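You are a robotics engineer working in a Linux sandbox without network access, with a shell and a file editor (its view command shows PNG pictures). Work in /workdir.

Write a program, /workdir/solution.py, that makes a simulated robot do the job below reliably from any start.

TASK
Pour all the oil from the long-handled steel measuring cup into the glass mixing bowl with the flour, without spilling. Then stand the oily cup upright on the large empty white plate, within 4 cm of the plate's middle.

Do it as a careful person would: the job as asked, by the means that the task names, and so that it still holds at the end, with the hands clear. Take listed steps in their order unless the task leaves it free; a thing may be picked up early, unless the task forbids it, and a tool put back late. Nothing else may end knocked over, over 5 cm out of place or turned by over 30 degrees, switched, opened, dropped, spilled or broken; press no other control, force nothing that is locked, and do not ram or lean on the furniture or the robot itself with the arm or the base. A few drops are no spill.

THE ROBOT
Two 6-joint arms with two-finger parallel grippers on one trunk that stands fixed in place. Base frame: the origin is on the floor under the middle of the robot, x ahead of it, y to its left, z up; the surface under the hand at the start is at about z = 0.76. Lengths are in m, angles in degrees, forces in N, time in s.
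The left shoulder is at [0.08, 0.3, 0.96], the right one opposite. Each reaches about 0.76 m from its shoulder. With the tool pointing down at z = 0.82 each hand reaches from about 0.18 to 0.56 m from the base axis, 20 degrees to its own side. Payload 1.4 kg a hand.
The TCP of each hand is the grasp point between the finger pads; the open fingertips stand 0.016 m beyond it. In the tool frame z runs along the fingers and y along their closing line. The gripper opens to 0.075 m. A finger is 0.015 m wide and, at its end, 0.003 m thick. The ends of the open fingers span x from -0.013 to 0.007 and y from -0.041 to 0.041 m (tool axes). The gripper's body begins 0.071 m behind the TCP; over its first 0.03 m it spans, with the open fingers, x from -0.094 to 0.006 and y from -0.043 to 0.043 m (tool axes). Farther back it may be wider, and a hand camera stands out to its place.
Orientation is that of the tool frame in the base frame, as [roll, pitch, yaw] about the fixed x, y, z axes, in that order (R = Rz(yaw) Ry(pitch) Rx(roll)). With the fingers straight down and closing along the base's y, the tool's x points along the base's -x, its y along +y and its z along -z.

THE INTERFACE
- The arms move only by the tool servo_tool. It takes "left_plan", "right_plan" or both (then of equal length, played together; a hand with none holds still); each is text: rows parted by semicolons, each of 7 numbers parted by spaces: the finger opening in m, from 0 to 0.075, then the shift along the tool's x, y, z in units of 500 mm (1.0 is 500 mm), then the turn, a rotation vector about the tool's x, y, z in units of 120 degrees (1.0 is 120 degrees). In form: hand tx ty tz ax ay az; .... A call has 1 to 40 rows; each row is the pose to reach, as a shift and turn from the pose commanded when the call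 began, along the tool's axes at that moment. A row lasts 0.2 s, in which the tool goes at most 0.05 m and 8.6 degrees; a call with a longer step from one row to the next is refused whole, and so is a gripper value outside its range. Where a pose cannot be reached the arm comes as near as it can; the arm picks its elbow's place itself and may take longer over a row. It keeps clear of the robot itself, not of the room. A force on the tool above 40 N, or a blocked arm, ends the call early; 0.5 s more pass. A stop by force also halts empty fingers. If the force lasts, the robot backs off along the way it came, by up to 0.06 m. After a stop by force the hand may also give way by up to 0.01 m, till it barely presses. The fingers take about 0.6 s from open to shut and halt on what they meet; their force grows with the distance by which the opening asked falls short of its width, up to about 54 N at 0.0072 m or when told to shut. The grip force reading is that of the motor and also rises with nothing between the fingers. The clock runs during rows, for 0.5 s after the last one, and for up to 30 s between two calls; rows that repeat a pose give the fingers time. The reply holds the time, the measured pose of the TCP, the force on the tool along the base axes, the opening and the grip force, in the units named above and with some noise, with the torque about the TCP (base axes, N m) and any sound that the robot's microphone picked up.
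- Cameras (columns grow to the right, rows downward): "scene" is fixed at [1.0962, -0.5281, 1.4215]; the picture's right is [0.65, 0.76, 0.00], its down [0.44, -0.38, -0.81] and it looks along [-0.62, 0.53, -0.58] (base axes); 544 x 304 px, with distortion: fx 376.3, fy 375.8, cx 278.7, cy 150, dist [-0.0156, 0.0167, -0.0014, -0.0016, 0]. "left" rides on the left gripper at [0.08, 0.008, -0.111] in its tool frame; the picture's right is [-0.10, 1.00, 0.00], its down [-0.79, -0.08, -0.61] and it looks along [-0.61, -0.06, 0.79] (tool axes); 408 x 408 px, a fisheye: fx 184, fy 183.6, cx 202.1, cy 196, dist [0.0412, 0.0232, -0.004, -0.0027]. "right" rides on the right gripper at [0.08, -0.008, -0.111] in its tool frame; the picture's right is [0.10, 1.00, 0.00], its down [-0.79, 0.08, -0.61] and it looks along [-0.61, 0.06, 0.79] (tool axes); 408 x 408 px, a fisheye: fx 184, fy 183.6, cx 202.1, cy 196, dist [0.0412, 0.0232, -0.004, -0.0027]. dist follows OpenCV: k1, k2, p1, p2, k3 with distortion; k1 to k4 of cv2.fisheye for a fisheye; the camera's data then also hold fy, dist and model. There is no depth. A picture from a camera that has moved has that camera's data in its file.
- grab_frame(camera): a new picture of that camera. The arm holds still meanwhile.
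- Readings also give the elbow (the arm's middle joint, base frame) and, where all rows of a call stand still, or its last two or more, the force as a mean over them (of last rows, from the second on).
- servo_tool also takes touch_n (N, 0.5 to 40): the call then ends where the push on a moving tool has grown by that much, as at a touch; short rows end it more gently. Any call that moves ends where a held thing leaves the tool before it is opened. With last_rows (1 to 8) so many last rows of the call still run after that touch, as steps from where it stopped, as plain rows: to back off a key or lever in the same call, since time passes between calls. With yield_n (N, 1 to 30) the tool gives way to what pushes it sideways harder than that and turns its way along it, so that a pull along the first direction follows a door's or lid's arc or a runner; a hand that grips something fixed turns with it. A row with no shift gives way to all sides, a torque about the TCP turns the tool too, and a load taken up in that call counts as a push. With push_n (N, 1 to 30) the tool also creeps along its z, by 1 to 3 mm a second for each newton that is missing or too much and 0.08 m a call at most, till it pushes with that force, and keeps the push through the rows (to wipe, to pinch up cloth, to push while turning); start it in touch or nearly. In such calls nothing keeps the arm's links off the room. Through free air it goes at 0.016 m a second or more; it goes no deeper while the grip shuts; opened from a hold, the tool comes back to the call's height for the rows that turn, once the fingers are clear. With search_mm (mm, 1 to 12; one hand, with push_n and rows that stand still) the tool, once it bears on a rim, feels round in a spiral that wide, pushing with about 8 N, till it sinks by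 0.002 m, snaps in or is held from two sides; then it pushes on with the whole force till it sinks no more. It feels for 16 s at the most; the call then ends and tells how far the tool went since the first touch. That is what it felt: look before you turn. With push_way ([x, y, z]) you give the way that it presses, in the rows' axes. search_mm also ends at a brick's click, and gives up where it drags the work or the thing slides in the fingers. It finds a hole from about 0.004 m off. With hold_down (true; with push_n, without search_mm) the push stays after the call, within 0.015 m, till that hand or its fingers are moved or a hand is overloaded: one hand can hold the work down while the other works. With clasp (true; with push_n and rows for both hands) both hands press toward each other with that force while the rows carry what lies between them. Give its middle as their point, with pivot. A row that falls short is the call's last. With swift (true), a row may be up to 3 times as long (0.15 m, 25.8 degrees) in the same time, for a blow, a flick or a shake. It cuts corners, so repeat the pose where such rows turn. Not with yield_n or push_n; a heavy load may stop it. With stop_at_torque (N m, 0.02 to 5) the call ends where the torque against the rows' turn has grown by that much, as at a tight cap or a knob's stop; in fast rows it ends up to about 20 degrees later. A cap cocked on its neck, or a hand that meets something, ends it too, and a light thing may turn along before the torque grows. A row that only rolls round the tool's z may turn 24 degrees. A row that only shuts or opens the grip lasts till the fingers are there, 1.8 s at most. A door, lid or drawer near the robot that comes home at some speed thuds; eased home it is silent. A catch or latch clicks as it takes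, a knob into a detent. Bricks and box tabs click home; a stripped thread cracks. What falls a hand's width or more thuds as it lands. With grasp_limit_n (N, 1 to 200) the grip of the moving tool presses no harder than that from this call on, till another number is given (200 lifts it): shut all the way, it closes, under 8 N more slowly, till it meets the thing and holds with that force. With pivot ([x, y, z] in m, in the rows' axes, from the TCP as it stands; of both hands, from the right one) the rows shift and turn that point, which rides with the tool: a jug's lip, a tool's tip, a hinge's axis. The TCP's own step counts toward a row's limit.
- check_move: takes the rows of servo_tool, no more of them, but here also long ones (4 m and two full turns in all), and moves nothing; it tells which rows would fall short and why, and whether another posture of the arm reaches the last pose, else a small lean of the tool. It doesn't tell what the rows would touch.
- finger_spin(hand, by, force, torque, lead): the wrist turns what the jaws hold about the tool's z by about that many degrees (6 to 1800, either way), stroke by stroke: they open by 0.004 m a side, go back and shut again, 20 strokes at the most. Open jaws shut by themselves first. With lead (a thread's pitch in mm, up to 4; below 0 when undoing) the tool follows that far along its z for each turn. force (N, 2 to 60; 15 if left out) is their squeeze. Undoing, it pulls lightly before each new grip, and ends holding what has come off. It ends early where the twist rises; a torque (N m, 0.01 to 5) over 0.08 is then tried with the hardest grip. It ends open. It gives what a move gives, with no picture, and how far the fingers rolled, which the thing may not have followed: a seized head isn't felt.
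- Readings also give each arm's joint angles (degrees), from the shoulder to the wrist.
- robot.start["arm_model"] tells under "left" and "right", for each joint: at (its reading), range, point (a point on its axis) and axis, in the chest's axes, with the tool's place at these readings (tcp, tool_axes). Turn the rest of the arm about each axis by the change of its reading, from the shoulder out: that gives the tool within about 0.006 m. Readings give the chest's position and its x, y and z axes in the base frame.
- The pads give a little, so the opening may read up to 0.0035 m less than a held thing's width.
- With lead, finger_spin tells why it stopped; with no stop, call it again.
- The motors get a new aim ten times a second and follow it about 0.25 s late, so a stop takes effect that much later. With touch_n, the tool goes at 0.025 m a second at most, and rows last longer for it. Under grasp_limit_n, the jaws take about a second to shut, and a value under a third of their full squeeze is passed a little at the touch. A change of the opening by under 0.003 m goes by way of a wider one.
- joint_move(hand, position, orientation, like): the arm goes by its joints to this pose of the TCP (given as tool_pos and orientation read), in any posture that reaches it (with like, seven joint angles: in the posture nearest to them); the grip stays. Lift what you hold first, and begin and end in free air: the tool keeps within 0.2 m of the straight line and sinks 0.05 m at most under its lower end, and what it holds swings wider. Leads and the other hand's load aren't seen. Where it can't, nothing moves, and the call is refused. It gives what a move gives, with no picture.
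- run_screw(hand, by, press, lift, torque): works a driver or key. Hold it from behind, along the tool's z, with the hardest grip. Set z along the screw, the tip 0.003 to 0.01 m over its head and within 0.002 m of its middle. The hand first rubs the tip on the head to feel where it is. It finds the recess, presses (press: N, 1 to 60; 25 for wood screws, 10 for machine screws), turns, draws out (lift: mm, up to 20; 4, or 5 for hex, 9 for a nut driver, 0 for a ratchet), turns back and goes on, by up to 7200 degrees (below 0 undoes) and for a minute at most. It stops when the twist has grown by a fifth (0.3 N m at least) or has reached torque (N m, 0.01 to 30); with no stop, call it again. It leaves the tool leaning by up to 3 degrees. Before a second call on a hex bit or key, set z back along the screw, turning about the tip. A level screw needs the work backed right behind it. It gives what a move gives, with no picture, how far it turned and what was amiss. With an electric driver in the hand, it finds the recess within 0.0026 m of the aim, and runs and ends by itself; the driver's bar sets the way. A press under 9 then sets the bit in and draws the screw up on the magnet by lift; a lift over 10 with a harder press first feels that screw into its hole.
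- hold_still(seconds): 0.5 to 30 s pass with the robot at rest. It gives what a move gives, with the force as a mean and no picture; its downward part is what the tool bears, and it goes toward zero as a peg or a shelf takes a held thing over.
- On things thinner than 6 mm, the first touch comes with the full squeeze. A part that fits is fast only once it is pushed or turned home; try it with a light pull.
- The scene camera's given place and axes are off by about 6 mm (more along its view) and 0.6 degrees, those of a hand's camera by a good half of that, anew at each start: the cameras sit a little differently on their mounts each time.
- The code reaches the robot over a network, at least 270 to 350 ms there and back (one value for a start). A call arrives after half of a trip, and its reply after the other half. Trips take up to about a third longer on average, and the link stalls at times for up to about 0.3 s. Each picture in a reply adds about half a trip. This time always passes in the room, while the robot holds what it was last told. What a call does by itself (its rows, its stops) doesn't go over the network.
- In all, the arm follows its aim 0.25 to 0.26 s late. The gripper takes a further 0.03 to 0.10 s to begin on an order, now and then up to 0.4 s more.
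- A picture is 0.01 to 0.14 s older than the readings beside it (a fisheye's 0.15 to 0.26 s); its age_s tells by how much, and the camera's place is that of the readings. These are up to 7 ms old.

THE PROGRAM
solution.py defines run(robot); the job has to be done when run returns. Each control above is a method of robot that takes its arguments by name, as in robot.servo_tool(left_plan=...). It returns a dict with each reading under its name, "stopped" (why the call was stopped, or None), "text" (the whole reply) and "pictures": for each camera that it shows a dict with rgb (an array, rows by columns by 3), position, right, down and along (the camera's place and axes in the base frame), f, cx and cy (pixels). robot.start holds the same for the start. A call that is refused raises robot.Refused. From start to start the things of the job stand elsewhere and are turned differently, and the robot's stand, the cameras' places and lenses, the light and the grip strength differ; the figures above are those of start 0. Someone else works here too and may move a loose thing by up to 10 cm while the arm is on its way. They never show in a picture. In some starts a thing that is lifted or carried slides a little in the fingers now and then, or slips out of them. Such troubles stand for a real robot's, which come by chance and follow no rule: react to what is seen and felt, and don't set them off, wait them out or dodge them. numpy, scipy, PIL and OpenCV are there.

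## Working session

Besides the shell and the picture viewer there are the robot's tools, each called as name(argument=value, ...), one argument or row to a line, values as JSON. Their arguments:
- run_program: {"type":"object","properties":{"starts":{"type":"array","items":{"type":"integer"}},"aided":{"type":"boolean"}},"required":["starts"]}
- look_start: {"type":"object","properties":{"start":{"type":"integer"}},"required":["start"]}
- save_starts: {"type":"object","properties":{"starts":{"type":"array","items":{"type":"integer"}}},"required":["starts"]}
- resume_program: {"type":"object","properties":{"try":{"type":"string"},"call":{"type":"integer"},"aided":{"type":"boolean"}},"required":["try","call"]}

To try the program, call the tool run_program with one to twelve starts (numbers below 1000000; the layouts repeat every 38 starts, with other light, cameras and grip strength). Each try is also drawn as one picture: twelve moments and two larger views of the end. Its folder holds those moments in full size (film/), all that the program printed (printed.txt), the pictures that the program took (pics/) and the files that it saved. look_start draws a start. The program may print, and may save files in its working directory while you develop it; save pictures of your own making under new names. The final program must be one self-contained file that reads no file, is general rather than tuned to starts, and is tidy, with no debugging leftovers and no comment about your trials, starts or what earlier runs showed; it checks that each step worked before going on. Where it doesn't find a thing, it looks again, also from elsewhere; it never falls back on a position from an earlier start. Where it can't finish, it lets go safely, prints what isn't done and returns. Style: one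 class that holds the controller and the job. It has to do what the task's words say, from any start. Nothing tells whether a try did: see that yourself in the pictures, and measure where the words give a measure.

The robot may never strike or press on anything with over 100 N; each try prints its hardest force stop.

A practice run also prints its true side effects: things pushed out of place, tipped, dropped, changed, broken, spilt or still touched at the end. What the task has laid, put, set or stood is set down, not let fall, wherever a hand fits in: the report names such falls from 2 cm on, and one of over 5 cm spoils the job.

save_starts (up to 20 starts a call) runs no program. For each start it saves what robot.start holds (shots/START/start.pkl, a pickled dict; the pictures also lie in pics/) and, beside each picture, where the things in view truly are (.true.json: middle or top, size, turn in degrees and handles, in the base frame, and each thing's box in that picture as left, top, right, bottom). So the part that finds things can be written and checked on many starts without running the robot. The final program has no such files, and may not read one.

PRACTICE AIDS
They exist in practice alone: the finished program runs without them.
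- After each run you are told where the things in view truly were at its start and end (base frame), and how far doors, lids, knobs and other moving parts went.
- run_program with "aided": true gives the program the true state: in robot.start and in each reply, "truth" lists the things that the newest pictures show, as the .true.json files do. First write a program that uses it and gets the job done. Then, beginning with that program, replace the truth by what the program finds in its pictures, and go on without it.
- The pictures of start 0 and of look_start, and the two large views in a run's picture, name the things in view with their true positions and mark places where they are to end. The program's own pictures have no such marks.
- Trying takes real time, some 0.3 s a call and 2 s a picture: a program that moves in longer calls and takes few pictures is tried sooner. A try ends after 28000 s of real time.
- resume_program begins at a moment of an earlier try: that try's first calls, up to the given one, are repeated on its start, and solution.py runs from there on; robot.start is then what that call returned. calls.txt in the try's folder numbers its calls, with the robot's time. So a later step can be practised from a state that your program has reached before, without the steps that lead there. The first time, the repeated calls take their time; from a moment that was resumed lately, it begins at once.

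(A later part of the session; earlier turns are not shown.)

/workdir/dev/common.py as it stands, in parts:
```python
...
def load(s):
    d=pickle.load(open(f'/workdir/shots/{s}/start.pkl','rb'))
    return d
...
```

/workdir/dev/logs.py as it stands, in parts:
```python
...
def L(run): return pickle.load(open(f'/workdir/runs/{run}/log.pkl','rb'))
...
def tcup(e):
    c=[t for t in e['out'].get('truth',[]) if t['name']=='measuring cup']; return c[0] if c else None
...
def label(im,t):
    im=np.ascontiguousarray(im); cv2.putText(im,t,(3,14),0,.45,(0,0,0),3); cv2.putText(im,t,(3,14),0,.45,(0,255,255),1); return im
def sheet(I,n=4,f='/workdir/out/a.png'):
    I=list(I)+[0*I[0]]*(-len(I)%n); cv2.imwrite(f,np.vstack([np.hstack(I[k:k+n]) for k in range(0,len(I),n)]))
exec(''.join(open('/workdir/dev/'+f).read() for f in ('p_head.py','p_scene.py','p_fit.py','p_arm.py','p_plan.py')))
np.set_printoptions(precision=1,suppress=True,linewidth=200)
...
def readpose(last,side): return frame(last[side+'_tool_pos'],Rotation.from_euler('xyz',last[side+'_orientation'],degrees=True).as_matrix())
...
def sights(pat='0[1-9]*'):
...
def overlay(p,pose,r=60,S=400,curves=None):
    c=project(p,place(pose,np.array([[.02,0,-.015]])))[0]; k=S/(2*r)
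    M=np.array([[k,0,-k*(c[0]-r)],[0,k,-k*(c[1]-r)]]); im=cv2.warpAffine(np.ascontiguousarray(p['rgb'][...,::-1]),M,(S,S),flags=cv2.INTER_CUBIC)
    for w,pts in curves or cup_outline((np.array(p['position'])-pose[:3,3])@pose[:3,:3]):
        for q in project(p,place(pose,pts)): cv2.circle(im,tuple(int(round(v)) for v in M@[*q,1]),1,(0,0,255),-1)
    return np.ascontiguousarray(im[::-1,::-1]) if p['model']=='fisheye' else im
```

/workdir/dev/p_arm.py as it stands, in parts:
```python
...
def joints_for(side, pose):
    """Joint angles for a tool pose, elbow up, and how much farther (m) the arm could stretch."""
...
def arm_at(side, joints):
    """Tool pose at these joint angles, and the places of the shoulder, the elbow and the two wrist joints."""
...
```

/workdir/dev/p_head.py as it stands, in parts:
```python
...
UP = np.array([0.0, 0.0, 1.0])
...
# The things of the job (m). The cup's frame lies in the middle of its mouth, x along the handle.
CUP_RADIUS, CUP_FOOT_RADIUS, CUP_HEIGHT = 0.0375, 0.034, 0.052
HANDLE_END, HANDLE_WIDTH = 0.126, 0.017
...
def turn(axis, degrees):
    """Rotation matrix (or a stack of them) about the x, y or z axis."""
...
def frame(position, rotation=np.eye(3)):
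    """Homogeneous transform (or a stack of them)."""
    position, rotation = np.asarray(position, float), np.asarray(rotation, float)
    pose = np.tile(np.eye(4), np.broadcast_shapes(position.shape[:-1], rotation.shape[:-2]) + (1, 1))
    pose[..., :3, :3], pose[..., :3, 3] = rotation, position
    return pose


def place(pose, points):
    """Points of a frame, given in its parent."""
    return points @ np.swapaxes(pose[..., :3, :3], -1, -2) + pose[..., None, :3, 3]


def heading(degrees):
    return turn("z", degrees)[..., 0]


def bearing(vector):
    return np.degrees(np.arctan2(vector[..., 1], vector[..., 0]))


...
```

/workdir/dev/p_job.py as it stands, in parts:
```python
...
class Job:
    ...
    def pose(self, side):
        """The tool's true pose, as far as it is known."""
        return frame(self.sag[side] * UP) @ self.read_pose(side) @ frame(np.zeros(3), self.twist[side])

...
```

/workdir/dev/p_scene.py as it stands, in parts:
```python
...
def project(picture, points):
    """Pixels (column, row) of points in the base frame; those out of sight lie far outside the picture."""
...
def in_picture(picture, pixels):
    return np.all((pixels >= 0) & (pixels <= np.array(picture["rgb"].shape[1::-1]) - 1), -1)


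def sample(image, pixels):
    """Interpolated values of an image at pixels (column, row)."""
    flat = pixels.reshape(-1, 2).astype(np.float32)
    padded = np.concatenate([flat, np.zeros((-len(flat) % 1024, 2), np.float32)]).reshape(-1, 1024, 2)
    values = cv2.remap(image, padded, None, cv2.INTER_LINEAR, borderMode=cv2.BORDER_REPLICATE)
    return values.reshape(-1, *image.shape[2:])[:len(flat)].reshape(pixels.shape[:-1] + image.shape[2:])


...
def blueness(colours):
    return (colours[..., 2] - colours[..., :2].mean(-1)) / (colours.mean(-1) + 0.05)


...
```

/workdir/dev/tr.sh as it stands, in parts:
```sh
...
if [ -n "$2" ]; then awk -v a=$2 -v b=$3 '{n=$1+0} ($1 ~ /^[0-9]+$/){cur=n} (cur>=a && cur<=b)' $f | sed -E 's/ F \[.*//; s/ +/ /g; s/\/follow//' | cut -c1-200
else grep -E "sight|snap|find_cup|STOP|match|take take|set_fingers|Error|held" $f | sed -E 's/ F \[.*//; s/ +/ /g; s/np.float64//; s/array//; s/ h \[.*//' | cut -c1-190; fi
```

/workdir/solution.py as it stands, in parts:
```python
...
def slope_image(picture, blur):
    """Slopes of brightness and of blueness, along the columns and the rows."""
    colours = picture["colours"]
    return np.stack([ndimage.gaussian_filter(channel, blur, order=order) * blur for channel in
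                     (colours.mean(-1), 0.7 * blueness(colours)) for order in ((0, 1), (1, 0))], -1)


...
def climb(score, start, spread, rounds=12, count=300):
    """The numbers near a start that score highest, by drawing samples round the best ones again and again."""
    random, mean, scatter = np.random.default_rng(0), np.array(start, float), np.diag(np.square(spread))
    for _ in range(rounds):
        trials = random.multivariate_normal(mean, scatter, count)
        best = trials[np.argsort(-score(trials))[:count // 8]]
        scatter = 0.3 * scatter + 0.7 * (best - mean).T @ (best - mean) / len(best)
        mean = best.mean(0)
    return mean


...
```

View /workdir/out/a.png

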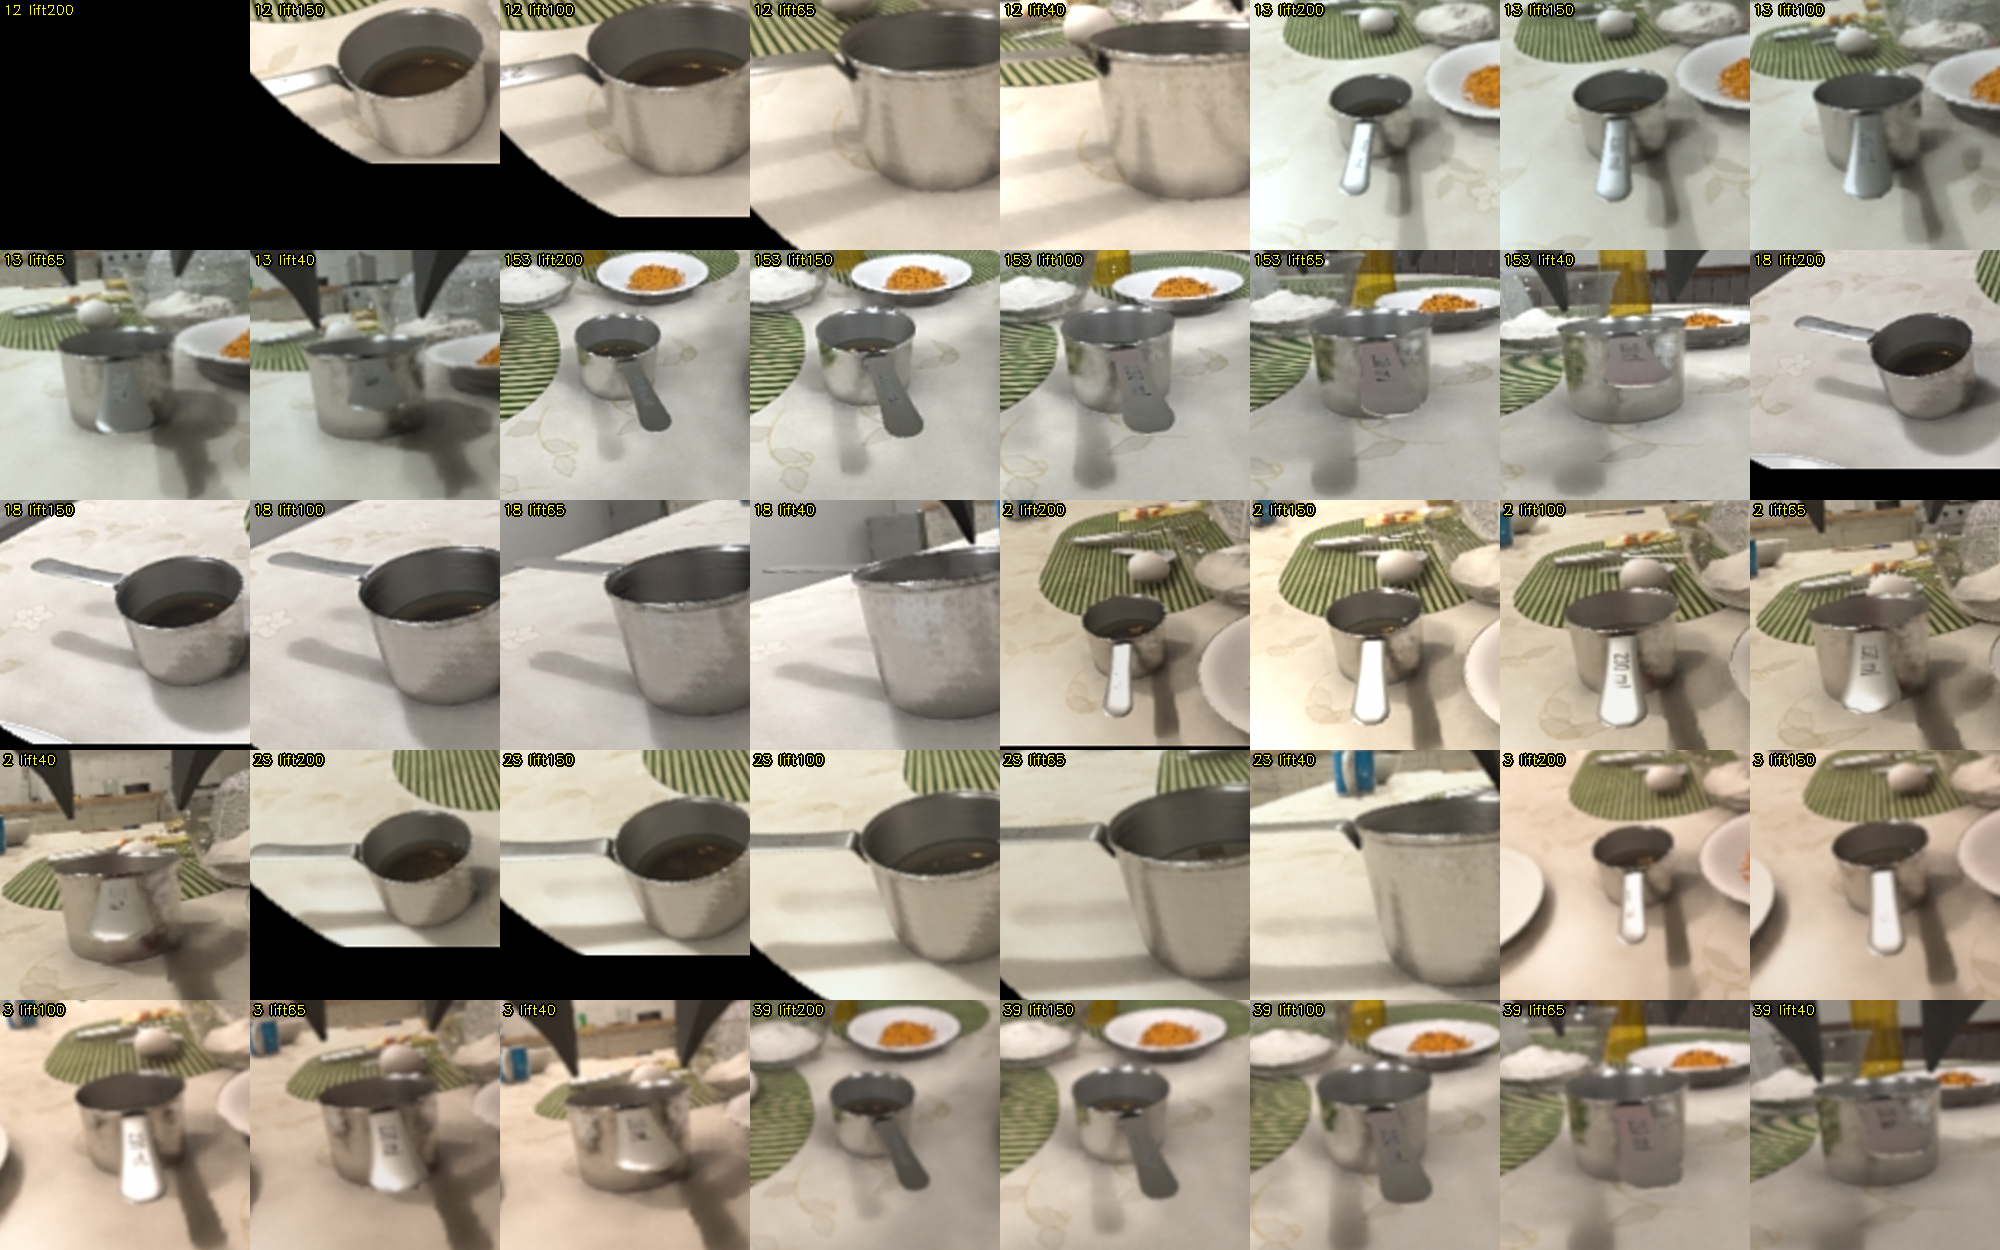

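```bash
cd /workdir/dev && cp p_fit.py old_fit.py && cat > p_fit.py <<'EOF'
# ---------------------------------------------------------------- the cup's pose from its outline

def cup_outline(eye):
    """The cup's edges as seen from a point in its frame: short curves (first the 8 of its mouth) and their weights."""
    toward, half = bearing(eye), np.degrees(np.arccos(min(CUP_RADIUS / np.hypot(*eye[:2]), 0.9)))
    share = np.linspace(0.1, 0.9, 5)
    curves = [CUP_RADIUS * heading(toward + 45 * (k + share - 0.5)) for k in range(8)]
    curves.append([HANDLE_END - 0.006, 0, -0.001] + heading(140 * (share - 0.5)) * [0.006, HANDLE_WIDTH / 2, 0])
    weights = [1.0] * 8 + [1.5]
    for side in (-1, 1):
        for first, last in ((0.045, 0.08), (0.08, HANDLE_END - 0.006)):
            curves.append(np.outer(first + share * (last - first), [1, 0, 0]) + [0, side * HANDLE_WIDTH / 2, -0.001])
        depth = 0.85 * share[:, None]
        radius = CUP_RADIUS + depth * (CUP_FOOT_RADIUS - CUP_RADIUS)
        curves.append(radius * heading(toward + side * half) - depth * CUP_HEIGHT * UP)
        curves.append((CUP_FOOT_RADIUS - 0.003) * heading(toward + side * (10 + 55 * share)) - (CUP_HEIGHT - 0.002) * UP)
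        weights += [0.8, 1.2, 0.8, 0.6]
    return np.array(curves), np.array(weights) / np.sum(weights)


def slope_image(picture, blur):
    """Slopes of brightness and of blueness, along the columns and the rows."""
    colours = picture["colours"]
    return np.stack([ndimage.gaussian_filter(channel, blur, order=order) * blur for channel in
                     (colours.mean(-1), 0.7 * blueness(colours)) for order in ((0, 1), (1, 0))], -1)


def outline_match(picture, slopes, outline, poses, softness):
    """For each pose, how well (0 to 1) edges of the picture run along the outline; the mouth is best dark inside."""
    curves, weights = outline
    pixels = project(picture, place(poses, curves.reshape(-1, 3))).reshape(poses.shape[:-2] + curves.shape[:2] + (2,))
    tangent = np.gradient(pixels, axis=-2)
    tangent /= np.linalg.norm(tangent, axis=-1, keepdims=True) + 1e-9
    slope = sample(slopes, pixels) * in_picture(picture, pixels)[..., None]
    across = slope[..., 1::2] * tangent[..., :1] - slope[..., ::2] * tangent[..., 1:]
    size = np.linalg.norm(slope, axis=-1, keepdims=True)
    across = (across * np.linalg.norm(across, axis=-1, keepdims=True) / (size + 1e-9) / (size + softness)).mean(-2)
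    match = np.linalg.norm(across, axis=-1)
    match[..., :8] = np.maximum(across[..., :8, 0], 0.5 * match[..., :8])
    return match @ weights


def climb(score, start, spread, rounds, count=200):
    """The numbers near a start that score highest, by drawing samples round the best ones again and again."""
    random, mean, scatter = np.random.default_rng(0), np.array(start, float), np.diag(np.square(spread))
    for _ in range(rounds):
        trials = random.multivariate_normal(mean, scatter, count)
        best = trials[np.argsort(-score(trials))[:count // 8]]
        scatter = 0.3 * scatter + 0.7 * (best - mean).T @ (best - mean) / len(best)
        mean = best.mean(0)
    return mean


def fit_cup(picture, guess, off, askew):
    """(cup pose, match) near a guess that is about so far off (m) and so far askew (degrees)."""
    sight = np.array(picture["position"]) - guess[:3, 3]
    axes = turn("z", bearing(sight)) @ turn("y", -np.degrees(np.arctan2(sight[2], np.hypot(*sight[:2]))))
    outline, usual = cup_outline(sight @ guess[:3, :3]), np.repeat([off, askew], 3)

    def poses(numbers):
        rotation = Rotation.from_rotvec(numbers[..., 3:], degrees=True).as_matrix()
        return frame(guess[:3, 3] + numbers[..., :3] @ axes.T, rotation @ guess[:3, :3])

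    def scorer(blur, softness):
        slopes = slope_image(picture, blur)
        return lambda numbers: (outline_match(picture, slopes, outline, poses(numbers), softness)
                                - 0.005 * np.sum((numbers / usual) ** 2, -1))

    coarse, fine = scorer(1.6, 0.015), scorer(0.8, 0.025)
    steps = np.arange(-3 * off, 3.01 * off, 0.003)
    grid = np.array(list(itertools.product([-off, 0, off], steps, steps, [0], [0], [-askew, 0, askew])))
    values, found = coarse(grid), []
    for _ in range(4):
        start = grid[np.argmax(values)]
        values[np.linalg.norm(grid[:, 1:3] - start[1:3], axis=1) < 0.007] = -np.inf
        rough = climb(coarse, start, np.minimum(usual, [0.012, 0.002, 0.002, 2.5, 2.5, 4.0]), 6)
        found.append(climb(fine, rough, [0.004, 0.001, 0.001, 1.2, 1.2, 1.5], 8))
    best = poses(found[np.argmax(fine(np.array(found)))])
    return best, outline_match(picture, slope_image(picture, 1.0), outline, best, 0.012)


EOF
python3 - <<'EOF'
s=open('logs.py').read()
s=s.replace("for w,pts in curves or cup_outline((np.array(p['position'])-pose[:3,3])@pose[:3,:3]):","for pts in cup_outline((np.array(p['position'])-pose[:3,3])@pose[:3,:3])[0]:").replace("[[.02,0,-.015]]","[[.03,0,-.015]]")
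open('logs.py','w').write(s)
EOF
cat > t_fit2.py <<'EOF'
from logs import *
import sys,time
from multiprocessing import Pool
S=[s for s in sights('01[01]*') if s['p']['position'][2]>.812+.06 and in_picture(s['p'],project(s['p'],s['cup'][None,:3,3]))[0]]
def f(k):
    s=S[k]; t=time.process_time(); T,m=fit_cup(s['p'],s['cup'],.015,3.); return T,m,time.process_time()-t
with Pool(2) as P: R=P.map(f,range(len(S)))
pickle.dump({(s['run'],s['n']):r for s,r in zip(S,R)},open('../out/fits.pkl','wb'))
print(len(S),'time',np.mean([r[2] for r in R]))
I=[]
for s,(T,m,_) in zip(S,R):
    A=turn('z',bearing(s['hand'][:3,2]))
    if len(sys.argv)>1: print(s['run'][9:],s['n'],s['e']['stack'][-1][:7],'%.2f'%m,(T[:3,3]-s['cup'][:3,3])@A*1e3,Rotation.from_matrix(T[:3,:3]@s['cup'][:3,:3].T).as_rotvec(degrees=True)@A)
    I.append((m,label(overlay(s['p'],T,11/np.linalg.norm(s['p']['position']-T[:3,3]),250),f"{s['run'][9:]} {s['n']} {m:.2f}")))
I.sort(key=lambda a:a[0]); print(np.round(100*np.percentile([a[0] for a in I],[0,5,25,50,75,100])))
sheet([a[1] for a in I[:40]],8)
EOF
OMP_NUM_THREADS=1 python3 t_fit2.py
```

```text
163 time 1.1877941632515336
[39. 51. 61. 71. 76. 86.]
```

View /workdir/out/a.png

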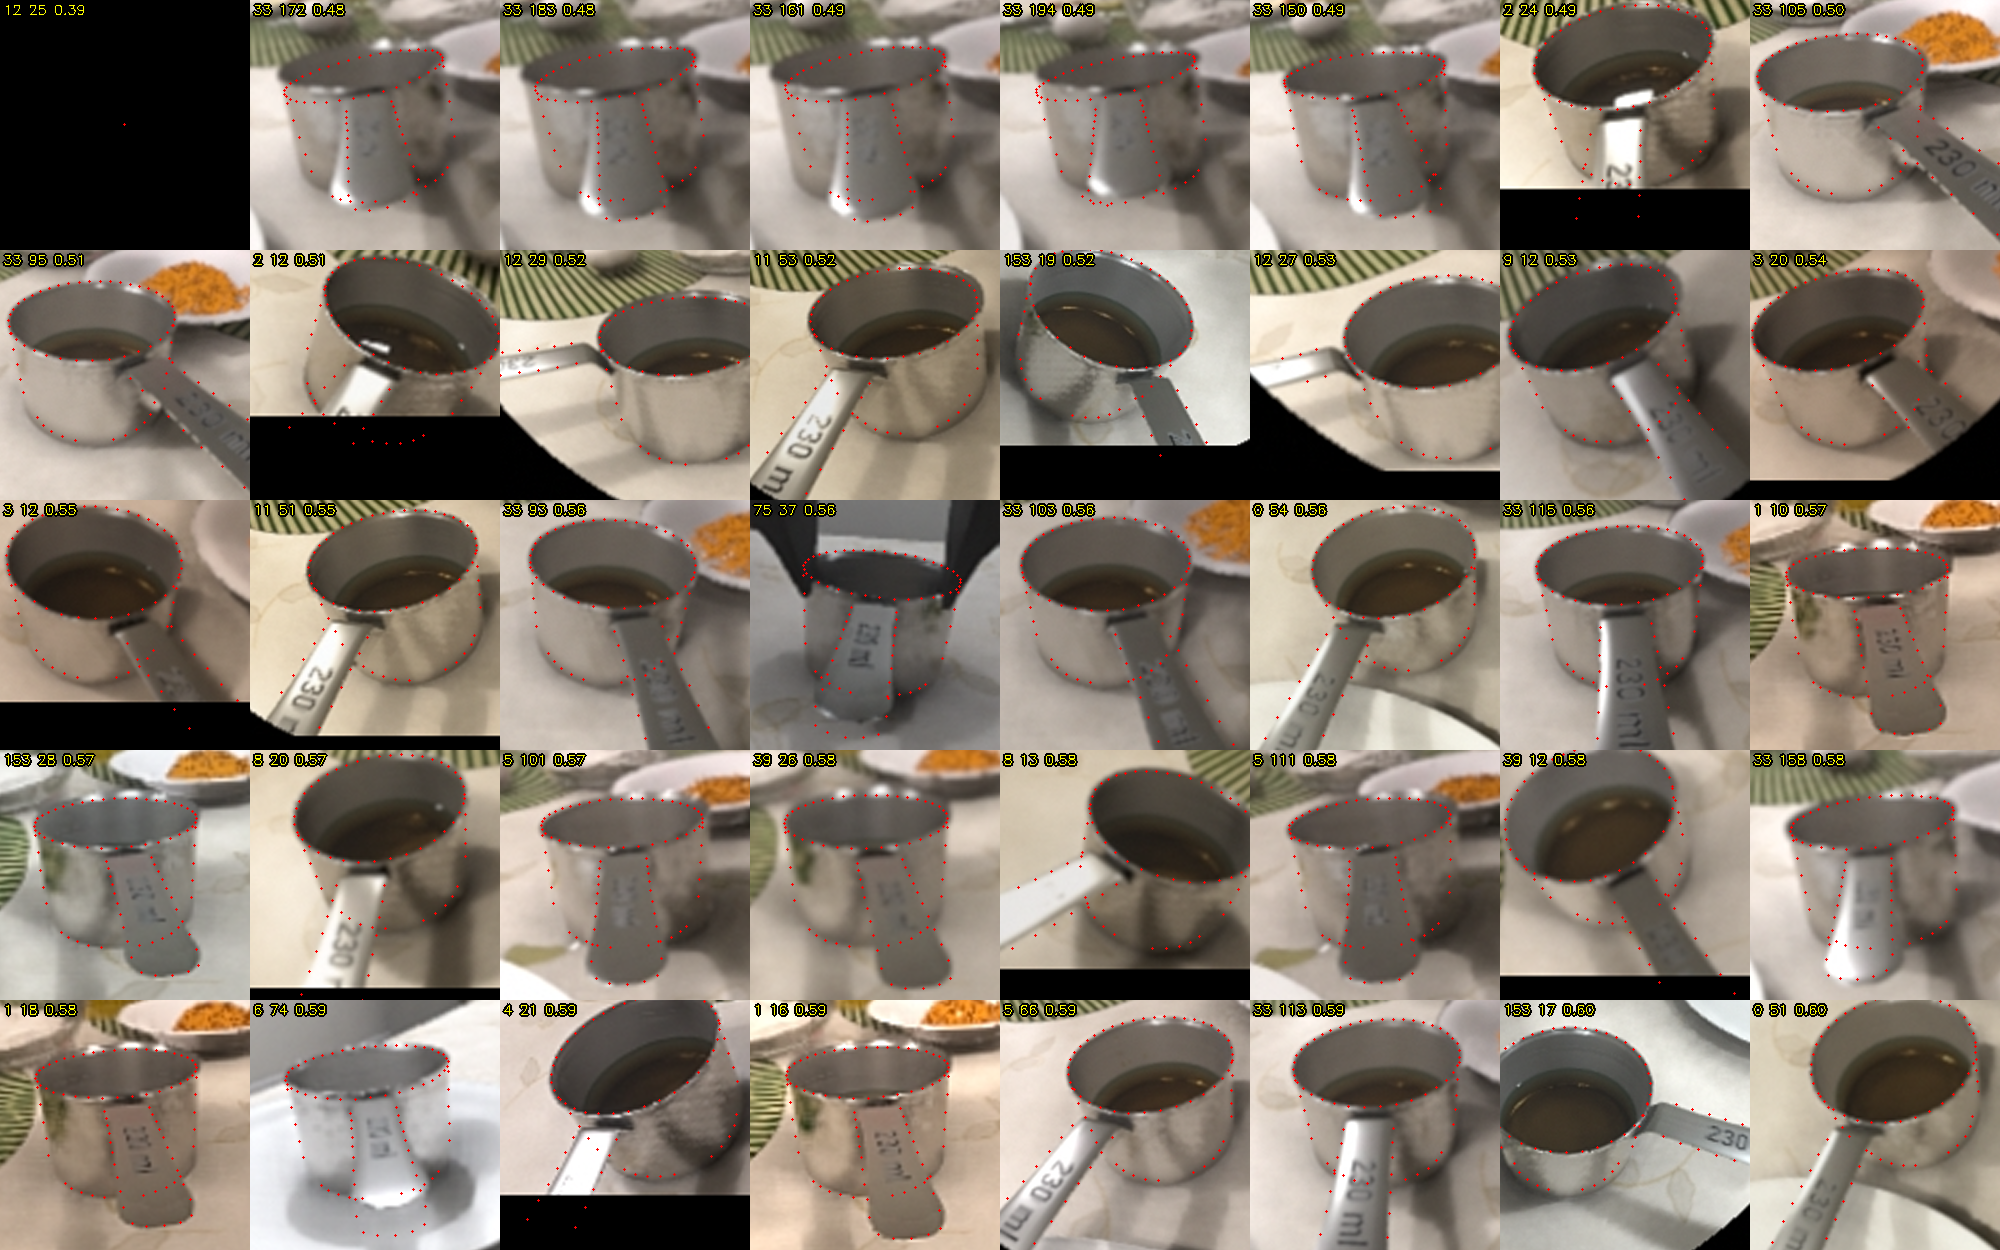

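```bash
cd /workdir/dev && cat > t_model.py <<'EOF'
from logs import *
from multiprocessing import Pool
F=pickle.load(open('../out/fits.pkl','rb'))
S=[s for s in sights('01[01]*') if (s['run'],s['n']) in F and F[s['run'],s['n']][1]>.52 and s['p']['position'][2]>.812+.085]
for s in S: s['T']=F[s['run'],s['n']][0]; s['sl']=slope_image(s['p'],.8); del s['e']
Q=dict(R=.0375,w0=.0085,w1=.0085,z0=-.001,z1=-.001,E=.126,tip=.006,Rt=.0375,Rb=.034,Rf=.031,Hf=.05)
def outline(eye,q):
    toward, half = bearing(eye), np.degrees(np.arccos(min(q['R'] / np.hypot(*eye[:2]), 0.9)))
    share = np.linspace(0.1, 0.9, 5)
    curves = [q['R'] * heading(toward + 45 * (k + share - 0.5)) for k in range(8)]
    curves.append([q['E'] - q['tip'], 0, q['z1']] + heading(140 * (share - 0.5)) * [q['tip'], q['w1'], 0])
    weights = [1.0] * 8 + [1.5]
    for side in (-1, 1):
        for first, last in ((0.045, 0.08), (0.08, .118)):
            x=first + share * (last - first); u=(x-.045)/.075
            curves.append(np.c_[x,side*(q['w0']+u*(q['w1']-q['w0'])),q['z0']+u*(q['z1']-q['z0'])])
        depth = 0.85 * share[:, None]
        radius = q['Rt'] + depth * (q['Rb'] - q['Rt'])
        curves.append(radius * heading(toward + side * half) - depth * CUP_HEIGHT * UP)
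        curves.append(q['Rf'] * heading(toward + side * (10 + 55 * share)) - q['Hf'] * UP)
        weights += [0.8, 1.2, 0.8, 0.6]
    return np.array(curves), np.array(weights) / np.sum(weights)
def eye(s): return (s['p']['position']-s['T'][:3,3])@s['T'][:3,:3]
def best(a):
    k,q=a; s=S[k]; o=outline(eye(s),q)
    P=lambda n: s['T']@frame(n[...,:3],Rotation.from_rotvec(n[...,3:],degrees=True).as_matrix())
    f=lambda n: outline_match(s['p'],s['sl'],o,P(n),.025)
    n=climb(f,np.zeros(6),[.0012]*3+[.8]*3,9,160); return P(n),f(n)
def total(q): return np.mean([outline_match(s['p'],s['sl'],outline(eye(s),q),s['T'],.025) for s in S])
print(len(S))
for it in range(7):
    for k in Q:
        if k=='E': continue
        ds=np.arange(-6,7)*.0004; v=[total({**Q,k:Q[k]+d}) for d in ds]; Q[k]+=1.3*ds[np.argmax(v)]
    with Pool(2) as P: R=P.map(best,[(k,Q) for k in range(len(S))])
    for s,r in zip(S,R): s['T']=r[0]
    print('%.4f'%np.mean([r[1] for r in R]),{k:round(v*1e3,1) for k,v in Q.items()},flush=True)
EOF
OMP_NUM_THREADS=1 python3 t_model.py | sed 's/np.float64//g'
```

```text
137
0.6186 {'R': (38.0), 'w0': (7.5), 'w1': (8.5), 'z0': (-1.5), 'z1': (-1.0), 'E': 126.0, 'tip': (7.6), 'Rt': (38.0), 'Rb': (34.5), 'Rf': (31.0), 'Hf': (50.0)}
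0.6192 {'R': (38.0), 'w0': (7.5), 'w1': (8.5), 'z0': (-1.5), 'z1': (-1.0), 'E': 126.0, 'tip': (8.1), 'Rt': (38.0), 'Rb': (35.0), 'Rf': (31.0), 'Hf': (50.0)}
0.6192 {'R': (38.0), 'w0': (7.5), 'w1': (8.5), 'z0': (-1.5), 'z1': (-1.0), 'E': 126.0, 'tip': (8.1), 'Rt': (38.0), 'Rb': (35.0), 'Rf': (31.0), 'Hf': (50.0)}
0.6193 {'R': (38.0), 'w0': (7.5), 'w1': (8.5), 'z0': (-1.5), 'z1': (-1.0), 'E': 126.0, 'tip': (8.1), 'Rt': (38.0), 'Rb': (35.0), 'Rf': (31.0), 'Hf': (50.0)}
0.6193 {'R': (38.0), 'w0': (7.5), 'w1': (8.5), 'z0': (-1.5), 'z1': (-1.0), 'E': 126.0, 'tip': (8.1), 'Rt': (38.0), 'Rb': (35.0), 'Rf': (31.0), 'Hf': (50.0)}
0.6193 {'R': (38.0), 'w0': (7.5), 'w1': (8.5), 'z0': (-1.5), 'z1': (-1.0), 'E': 126.0, 'tip': (8.1), 'Rt': (38.0), 'Rb': (35.0), 'Rf': (31.0), 'Hf': (50.0)}
0.6193 {'R': (38.0), 'w0': (7.5), 'w1': (8.5), 'z0': (-1.5), 'z1': (-1.0), 'E': 126.0, 'tip': (8.1), 'Rt': (38.0), 'Rb': (35.0), 'Rf': (31.0), 'Hf': (50.0)}
```

```bash
cd /workdir/dev && python3 - <<'EOF'
s=open('p_head.py').read()
s=s.replace("0.0375, 0.034, 0.052","0.038, 0.035, 0.052")
open('p_head.py','w').write(s)
s=open('p_fit.py').read()
s=s.replace("""    curves.append([HANDLE_END - 0.006, 0, -0.001] + heading(140 * (share - 0.5)) * [0.006, HANDLE_WIDTH / 2, 0])
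""","""    root, tip = np.array([0.045, 0.0, -0.0015]), np.array([HANDLE_END - HANDLE_WIDTH / 2, 0.0, -0.001])
    curves.append(tip + HANDLE_WIDTH / 2 * heading(140 * (share - 0.5)))
""").replace("""        for first, last in ((0.045, 0.08), (0.08, HANDLE_END - 0.006)):
            curves.append(np.outer(first + share * (last - first), [1, 0, 0]) + [0, side * HANDLE_WIDTH / 2, -0.001])
""","""        edge = np.linspace(root + [0, side * 0.44 * HANDLE_WIDTH, 0], tip + [0, side * 0.5 * HANDLE_WIDTH, 0], 10)
        curves += [edge[:5], edge[5:]]
""").replace("(CUP_FOOT_RADIUS - 0.003)","(CUP_FOOT_RADIUS - 0.004)")
open('p_fit.py','w').write(s)
EOF
OMP_NUM_THREADS=1 python3 t_fit2.py v | grep -E "lift|time|^\[" | sed -E 's/ +/ /g'
```

```text
163 time 1.2086620291349695
12 25 lift200 0.39 [ 3.5 10.1 23.5] [ 3.9 -1.4 -2. ]
12 27 lift150 0.54 [ 3.8 6.4 19.9] [ 3.5 -2.8 0. ]
12 29 lift100 0.51 [ 4.5 6.6 13.3] [ 4.3 -0.2 -0.4]
13 23 lift200 0.74 [ 1.5 6.4 -6. ] [0.1 0.9 1.9]
13 25 lift150 0.75 [ 12.5 4.9 -11.6] [0.7 1.8 0.2]
13 27 lift100 0.63 [ 3.4 2.8 -5.9] [0.8 1.8 2. ]
153 23 lift200 0.77 [-1.9 -2.3 7.2] [ 1.7 0.2 -1.7]
153 26 lift150 0.70 [-12.9 0.8 12.5] [ 2.8 2.8 -2.4]
153 28 lift100 0.57 [-8.1 -0.2 9.1] [ 2.1 1.5 -1.2]
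18 23 lift200 0.86 [11.1 -8.5 17.2] [-2.3 -1.9 -0.8]
18 25 lift150 0.85 [ 9.1 -6.7 15.1] [-2.7 -2.6 -0.6]
18 27 lift100 0.84 [ 7.3 -5.4 13.8] [-2.9 -2.9 -0.7]
2 26 lift200 0.75 [ -4.6 2.1 -27.2] [ 0.5 4.4 -1.1]
2 29 lift150 0.72 [ -0.6 1.2 -24. ] [ 1.3 3.7 -1.3]
2 31 lift100 0.64 [ 7.1 2.3 -23.9] [ 1.7 1.9 -1.6]
23 23 lift200 0.85 [-2.9 -2.1 13.7] [-0.4 -1.8 -0.9]
23 26 lift150 0.81 [-1. -4.6 9.4] [-0.9 -1.7 -3.1]
23 28 lift100 0.79 [-2.2 -4.1 7.6] [ 0.2 -1.9 -1.2]
3 24 lift200 0.78 [ 6.9 -7.7 -10.5] [-1. 1.3 0.9]
3 27 lift150 0.77 [ 5. -5.5 -8.8] [-1.5 1.2 0.5]
3 29 lift100 0.71 [ 2.7 -6. -6.4] [-0.8 0.9 -0.5]
39 22 lift200 0.76 [-5.7 -6.3 -0.1] [ 1. 0.3 -2. ]
39 24 lift150 0.71 [-14. -1.7 4.9] [ 2.1 2.9 -2.2]
39 26 lift100 0.58 [-12.2 -2.8 2.8] [ 2.2 2.3 -1.7]
4 23 lift200 0.78 [ 2.9 -9.4 -19.6] [-1.9 3.5 0.1]
4 26 lift150 0.77 [ 2. -7.4 -15.7] [-2.3 3.4 -0.6]
4 28 lift100 0.70 [ 2.2 -6.4 -13. ] [-1. 3. -1.2]
75 28 lift200 0.80 [3.7 5.7 5. ] [ 0.5 -1.4 1.1]
75 31 lift150 0.75 [1.8 5.5 4.1] [ 0.4 -0.8 1.5]
75 33 lift100 0.71 [-5.9 3.2 7.6] [ 0.4 -0.3 0. ]
75 35 lift65 0.71 [-7. 3.5 7.6] [ 1.8 -0.1 0.5]
75 37 lift40 0.56 [-9.1 2.8 6.4] [ 1.6 -2.2 0.7]
8 26 lift200 0.78 [17.8 12.3 3. ] [ 3.9 1.8 -1. ]
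8 29 lift150 0.75 [16.1 5.3 1.8] [ 4.6 1.3 -2.1]
8 31 lift100 0.69 [18.8 1.3 -0.7] [ 6.2 -0.1 -2.9]
9 27 lift200 0.77 [ 7.6 -6. -2.5] [ 0.4 0.6 -1. ]
9 29 lift150 0.75 [ 1.7 -5.2 0.7] [ 0.9 0.8 -1.3]
9 31 lift100 0.69 [ 3. -3.1 -0.1] [ 2.1 -0.8 -1. ]
[39. 51. 60. 71. 77. 86.]
```

```bash
cd /workdir/dev && cat > t_err.py <<'EOF'
from logs import *
F=pickle.load(open('../out/fits.pkl','rb'))
S=[s for s in sights('01[01]*') if (s['run'],s['n']) in F and F[s['run'],s['n']][1]>.55 and s['p']['position'][2]>.812+.085 and tcup(s['e'])['tilt']==0]
G={}
for s in S:
    s['T']=F[s['run'],s['n']][0]; s['q']=joints_for(s['side'],s['hand'])[0]; G.setdefault((s['run'],s['side']),[]).append(s)
def torques(side,q):
    # gravity torque per joint for a mass at the hand (and links)
    def U(q):
        P,pts=arm_at(side,q); return 9.81*(.6*(pts[0,2]+pts[1,2])/2+.5*(pts[1,2]+pts[2,2])/2+.35*pts[3,2]+.7*place(P,np.array([[-.035,0,-.1]]))[0,2])
    return np.array([-(U(q+d)-U(q-d))/np.radians(.2) for d in .1*np.eye(6)])
for s in S: s['tau']=torques(s['side'],s['q'])
def res(s,dq):
    P=arm_at(s['side'],s['q']+dq)[0]; pred=s['hand']@np.linalg.inv(P)@s['cup']
    v=s['T'][:3,3]-s['p']['position']; A=turn('z',bearing(v))@turn('y',-np.degrees(np.arctan2(v[2],np.hypot(*v[:2]))))
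    return np.r_[(s['T'][:3,3]-pred[:3,3])@A*1e3,Rotation.from_matrix(s['T'][:3,:3]@pred[:3,:3].T).as_rotvec(degrees=True)@turn('z',bearing(v))]
W=np.array([5,2.5,2.5,1,1.2,1.])
keys=[k for k in G if len(G[k])>=4]
def all_res(x,comp):
    out=[]
    for i,k in enumerate(keys):
        for s in G[k]: out.append(res(s,x[12+6*i:18+6*i]+x[6:12]*comp+comp*x[:6]*s['tau']))
    return np.array(out)
print('raw',np.sqrt((all_res(np.zeros(12+6*len(keys)),0)**2).mean(0)))
for comp in (0,1):
    r=optimize.least_squares(lambda x:np.r_[(all_res(x,comp)/W).ravel(),x[:12]/10,x[12:]/2.],np.zeros(12+6*len(keys)),loss='soft_l1')
    print(comp,np.sqrt((all_res(r.x,comp)**2).mean(0)),'compliance',r.x[:6],'mean',r.x[6:12]); D=r.x[12:].reshape(-1,6); print('sd',D.std(0))
for k,d in zip(keys,D): print(k,len(G[k]),d)
print('tau',np.mean([s['tau'] for s in S],0),np.std([s['tau'] for s in S],0))
EOF
time python3 t_err.py
```

```text
raw [ 7.6  5.9 11.2  2.5  2.   1.8]
0 [5.4 2.6 2.9 0.8 1.1 0.8] compliance [0. 0. 0. 0. 0. 0.] mean [0. 0. 0. 0. 0. 0.]
sd [0.6 1.2 1.3 1.4 1.3 1.8]
1 [5.3 2.6 2.9 0.8 1.1 0.8] compliance [ 0.   0.1  0.3 -0.5  0.2  4.7] mean [ 0.  -0.2 -1.3  0.5  0.3 -0.7]
sd [0.6 1.2 1.4 1.4 1.3 1.7]
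('010_start0', 'left') 4 [ 0.3  0.9 -0.6  0.1 -0.1  1.7]
('010_start33', 'right') 4 [ 0.1 -0.2 -1.1 -0.3 -0.3 -0.5]
('010_start33', 'left') 8 [ 1.4  1.9 -0.8  2.1 -1.9 -2.2]
('010_start5', 'left') 5 [-1.2 -0.2 -0.7 -0.9 -0.3  0.9]
('011_start12', 'left') 6 [-0.5  1.6 -1.1  2.   2.8 -0.1]
('011_start13', 'left') 9 [ 0.  -0.7 -0.2  1.2 -1.2  0.9]
('011_start153', 'left') 8 [ 0.   0.6  1.1 -1.1  0.4 -2. ]
('011_start18', 'left') 9 [-0.6  0.3  0.7  0.9  2.4  2.2]
('011_start2', 'left') 7 [-0.2 -1.3  0.4 -1.4 -0.4 -1.4]
('011_start23', 'left') 8 [-0.4  1.9 -2.   0.9  1.5  1.2]
('011_start3', 'left') 7 [-0.  -0.9  0.3  0.   0.3  1.8]
('011_start39', 'left') 9 [ 0.4  0.2 -0.   0.1  0.5 -1.2]
('011_start4', 'left') 9 [-0.2 -2.4  3.6 -3.8  0.1  1.1]
('011_start75', 'right') 10 [ 0.   0.4 -0.7  0.6 -1.2  0.2]
('011_start8', 'left') 9 [ 0.7 -1.7  3.2 -1.4 -1.6 -4.5]
('011_start9', 'left') 8 [ 0.3 -0.5  0.4 -0.1  0.1 -0.5]
tau [0.  6.8 3.9 0.7 0.  0. ] [0.  1.1 0.2 0.2 0.1 0. ]
real	4m27.974s
user	4m26.403s
sys	0m0.727s
```

```bash
cd /workdir/dev
cat > t_lag.py <<'EOF'
from logs import *
import sys
def hist(run,side):
    l=L(run); last=l[0]['out']; C=readpose(last,side); H=[]
    for e in l[1:]:
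        if e['call']!='servo_tool' or side+'_plan' not in e['kw']: continue
        rows=np.array([[float(x) for x in r.split()] for r in e['kw'][side+'_plan'].split(';')])
        Cs=C@frame(rows[:,1:4]*.5,Rotation.from_rotvec(rows[:,4:]*120,degrees=True).as_matrix()); C=Cs[-1]
        P=readpose(e['out'],side); H.append((e['n'],joints_for(side,Cs)[0],joints_for(side,P)[0],joints_for(side,C)[1],e))
        if e['out']['stopped']: C=P
    return H
if __name__=='__main__':
    H=hist(sys.argv[1],'left'); prev=None
    print(H[3][4]['out']['text'][:900])
    for n,qc,q,sp,e in H[:45]:
        if prev is not None: print(n,'dcmd',qc[-1]-prev,'lag',qc[-1]-q,'spare %.0f'%(sp*1e3), '/'.join(e['stack'][1:3]))
        prev=qc[-1]
EOF
python3 t_lag.py 010_start6 | sed -E 's/ +/ /g'
```

```text
time_s: 19.0
left_tool_pos: [0.4377, 0.3514, 1.0298]
left_orientation: [-179.2, 40.3, -177.4]
left_wrist_force: [-0.6, 0.5, 2.5]
left_torque: [-0.01, 0.11, 0.01]
left_opening: 0.0418
left_grasp_force: 0.0
left_joint angles: [-9.4, -2.5, 0.0, 102.1, 40.3, 84.8, -5.2]
left_elbow: [0.0679, 0.3001, 1.2229]
right_tool_pos: [0.332, -0.4195, 1.0836]
right_orientation: [179.6, 31.5, 159.5]
right_wrist_force: [-1.8, 2.1, -2.9]
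right_torque: [0.0, -0.08, -0.02]
right_opening: 0.042
right_grasp_force: 0.0
right_joint angles: [-24.6, -9.9, 0.0, 92.4, 66.2, 87.5, -3.5]
right_elbow: [0.0396, -0.2883, 1.2207]
left joints allow a turn about the tool's z of: [110.0, -130.0]
chest position: [0.0, -0.0, 0.96]
chest axes: [[1.0, 0.0, 0.0], [0.0, 1.0, 0.0], [0.0, 0.0, 1.0]]
2 dcmd [ -0.1 -19. -5.8 -11. -0.3 0. ] lag [-0. -0.4 -0.7 0. -0.1 0.1] spare 81 follow/play
5 dcmd [ 24.6 -15.1 12.9 7.2 -2.7 3.8] lag [ 0.2 -0.2 0.1 0.7 -0.2 -0. ] spare 115 park/travel
8 dcmd [-15.7 7.1 11.5 -27.4 -2.5 1.1] lag [-0.2 0.1 1.1 -0.8 -0.2 0.1] spare 149 take/travel
9 dcmd [-15.8 14.2 4.5 -27.4 -2.7 1. ] lag [-0.6 0.8 0.3 -0.6 0. 0.1] spare 164 take/travel
10 dcmd [-16. 19.1 -5.8 -22. -2.6 0.4] lag [-0.1 1.4 -1. -0.8 -0.6 0.2] spare 145 take/travel
12 dcmd [-2.4 12.4 -8. -7.4 4.7 -1.7] lag [-0.3 0.7 -0.3 -0.7 0.3 -0.3] spare 121 take/go
14 dcmd [ 0.8 5.6 -0.1 -4.8 -0.3 0.4] lag [ 0.2 0.6 -0.3 -0.5 -0.1 0.1] spare 121 take/go
15 dcmd [ 0.5 -0.1 0.2 0.1 -0.4 0.4] lag [ 0.4 0.4 -0. -0.3 -0.4 0.1] spare 121 take/go
16 dcmd [ 0.2 3.7 -0.2 -3.2 -0.4 0. ] lag [ 0.4 0.6 -0.3 -0.1 -0.8 0.1] spare 121 take/go
17 dcmd [0. 0. 0. 0. 0. 0.] lag [ 0.4 0.6 -0.2 -0.1 -0.5 0. ] spare 121 take/set_fingers
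18 dcmd [ 0. -7.8 1.3 6.7 -0.2 -0.1] lag [ 0.1 -1.4 -0.7 -0.6 -0.1 -0.1] spare 125 take/go
19 dcmd [-0.3 -2. -0.4 -0.5 0.4 -0.1] lag [-0.1 -1.5 -1. -1.7 0.2 -0.2] spare 123 take/go
20 dcmd [-0.2 -0.1 -0.4 -1.1 0.3 -0.1] lag [-0.1 -1.5 -1.2 -2. 0. -0. ] spare 122 take/go
24 dcmd [ -9.6 -23. 27.9 -10.2 3.7 -1.6] lag [-0.2 -1.2 -1. -1.8 0.1 -0.2] spare 214 pour/travel
25 dcmd [ -9.9 45.7 -84.7 34.4 3.8 -2.2] lag [-0.2 0.6 -1.9 -1.5 0.1 -0.2] spare 11 pour/travel
26 dcmd [-0.1 1.1 2.2 -2.3 -0.2 -0.7] lag [-0.1 -0.1 -0.1 -2.5 -0.1 -0.3] spare 13 pour/travel
30 dcmd [ 0.1 1.4 3.5 -4.8 -0.2 -0.1] lag [-0. -0. 0.2 -2.7 -0.4 -0.3] spare 17 pour/go
31 dcmd [ 1.5 -0. -0.4 1.1 -5.2 -9.6] lag [ 0.2 -0.6 0.2 -2.3 -0.2 -0.5] spare 17 pour/follow
32 dcmd [ 1.6 -0.1 -0.4 0.1 -4.6 -9.9] lag [ 0.2 -0.7 -0.6 -2.3 -0.2 -0.4] spare 16 pour/follow
33 dcmd [ 1.1 0.4 -0.1 -2.4 -4.4 -9.9] lag [ 0.2 -0.3 -0.7 -2.3 -0.3 -0.4] spare 16 pour/follow
34 dcmd [ 1.2 1. 1.9 -5.4 -4.3 -12.3] lag [ 0.2 0.3 -1.4 -1.6 -0.5 -0.5] spare 18 pour/follow
35 dcmd [ 0.8 1.3 2.5 -7.2 -3.2 -13. ] lag [ 0.2 -0. -0.1 -2. -0.3 -0.6] spare 21 pour/follow
36 dcmd [ 0.3 1.2 4.2 -9.7 -1. -13.6] lag [ 0.2 0.2 0.1 -1.9 -0.1 -0.5] spare 27 pour/follow
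37 dcmd [ -0.2 2.6 1.9 -9.7 0.8 -13.6] lag [ 0.1 0.6 -0.2 -1.7 0.3 -0.7] spare 30 pour/follow
38 dcmd [ -1. 3.7 -0.2 -9. 3.2 -13.5] lag [-0.3 0.8 -0.8 -1.6 0.4 -0.5] spare 29 pour/follow
39 dcmd [ -1.6 4.5 -2.7 -7.5 4.9 -12.3] lag [-0.2 0.5 -0.8 -1.6 0.5 -0.4] spare 25 pour/follow
41 dcmd [ 1.9 -6.9 4. 10.5 -6.3 18.1] lag [ 0.3 -1.6 0.6 -0.6 -0.3 0.2] spare 31 pour/follow
42 dcmd [ 1. -5.7 -1.2 15.3 -2.6 20.2] lag [ 0.2 -1.2 -1.5 0.3 -0.2 0.2] spare 30 pour/follow
43 dcmd [-0.6 -1.5 -6.5 14.2 2.1 19.3] lag [-0.1 -1.2 -1.3 0.2 0.4 0.3] spare 21 pour/follow
44 dcmd [-1.7 -0.7 -3.9 9.6 5.8 18. ] lag [-0.2 -1.4 -0.8 -0.6 0.1 0. ] spare 16 pour/follow
45 dcmd [-2.1 -0.9 -0.9 3.3 6.9 16.6] lag [-0.2 -1.4 -0.2 -0.9 0.2 0.4] spare 15 pour/follow
46 dcmd [-2.3 -0.7 2.7 -2.3 8.3 16.3] lag [-0.1 -1. -0.2 -1.4 0. 0.5] spare 18 pour/follow
47 dcmd [ 0.1 -1.7 -1.6 3.3 -0.2 0. ] lag [-0.1 -1. -1.6 -0.2 -0. 0.5] spare 16 pour/go
51 dcmd [ 12.6 -32.8 50.9 -14.9 -0.1 -0.6] lag [ 0.5 -1. -0.2 -1.2 -0.3 -0. ] spare 120 set_on_plate/travel
52 dcmd [13.1 -6. 12. -2.2 -0.2 -0.5] lag [ 0.3 -0.6 -0. -0.9 -0.1 -0.3] spare 157 set_on_plate/travel
53 dcmd [12.3 13.6 -9. -0.4 0.3 -0.2] lag [ 0.3 0.4 -0.6 -0.9 -0. -0.1] spare 129 set_on_plate/travel
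57 dcmd [ 0.1 9.1 -2.6 -6.2 0.2 0.6] lag [ 0.2 0.3 -0.6 -1.5 0. 0.2] spare 121 set_on_plate/lower
58 dcmd [-0. 1. 0. -1.7 0. 0.2] lag [ 0.2 0.4 -0.4 -1.8 0.1 0.2] spare 121 set_on_plate/lower
59 dcmd [-0.1 0.6 0.3 -0.8 0.1 0.1] lag [ 0. 0.5 -0.1 -1.8 0.3 0.3] spare 122 set_on_plate/lower
60 dcmd [-0.1 0.4 0.4 -0.4 0.2 0.1] lag [-0.1 0.8 -0.5 -0.8 0.5 0.3] spare 123 set_on_plate/lower
61 dcmd [-0.1 0.6 -0.4 0.6 0.2 0. ] lag [ 0. 0.5 -0.8 -0.3 0.2 0.3] spare 122 set_on_plate/lower
62 dcmd [ 0.1 0.9 -0.3 -0.6 -0.2 -0. ] lag [ 0.1 1. -0.8 -0.4 -0. 0.2] spare 121 set_on_plate/lower
63 dcmd [ 0.1 0.5 0.1 -0.2 -0.2 -0.1] lag [ 0. 1.1 -0.6 0.2 -0. 0.1] spare 121 set_on_plate/lower
66 dcmd [0. 0. 0. 0. 0. 0.] lag [ 0.1 1.1 -0.6 0.1 -0.1 0.1] spare 121 set_on_plate/let_go
```

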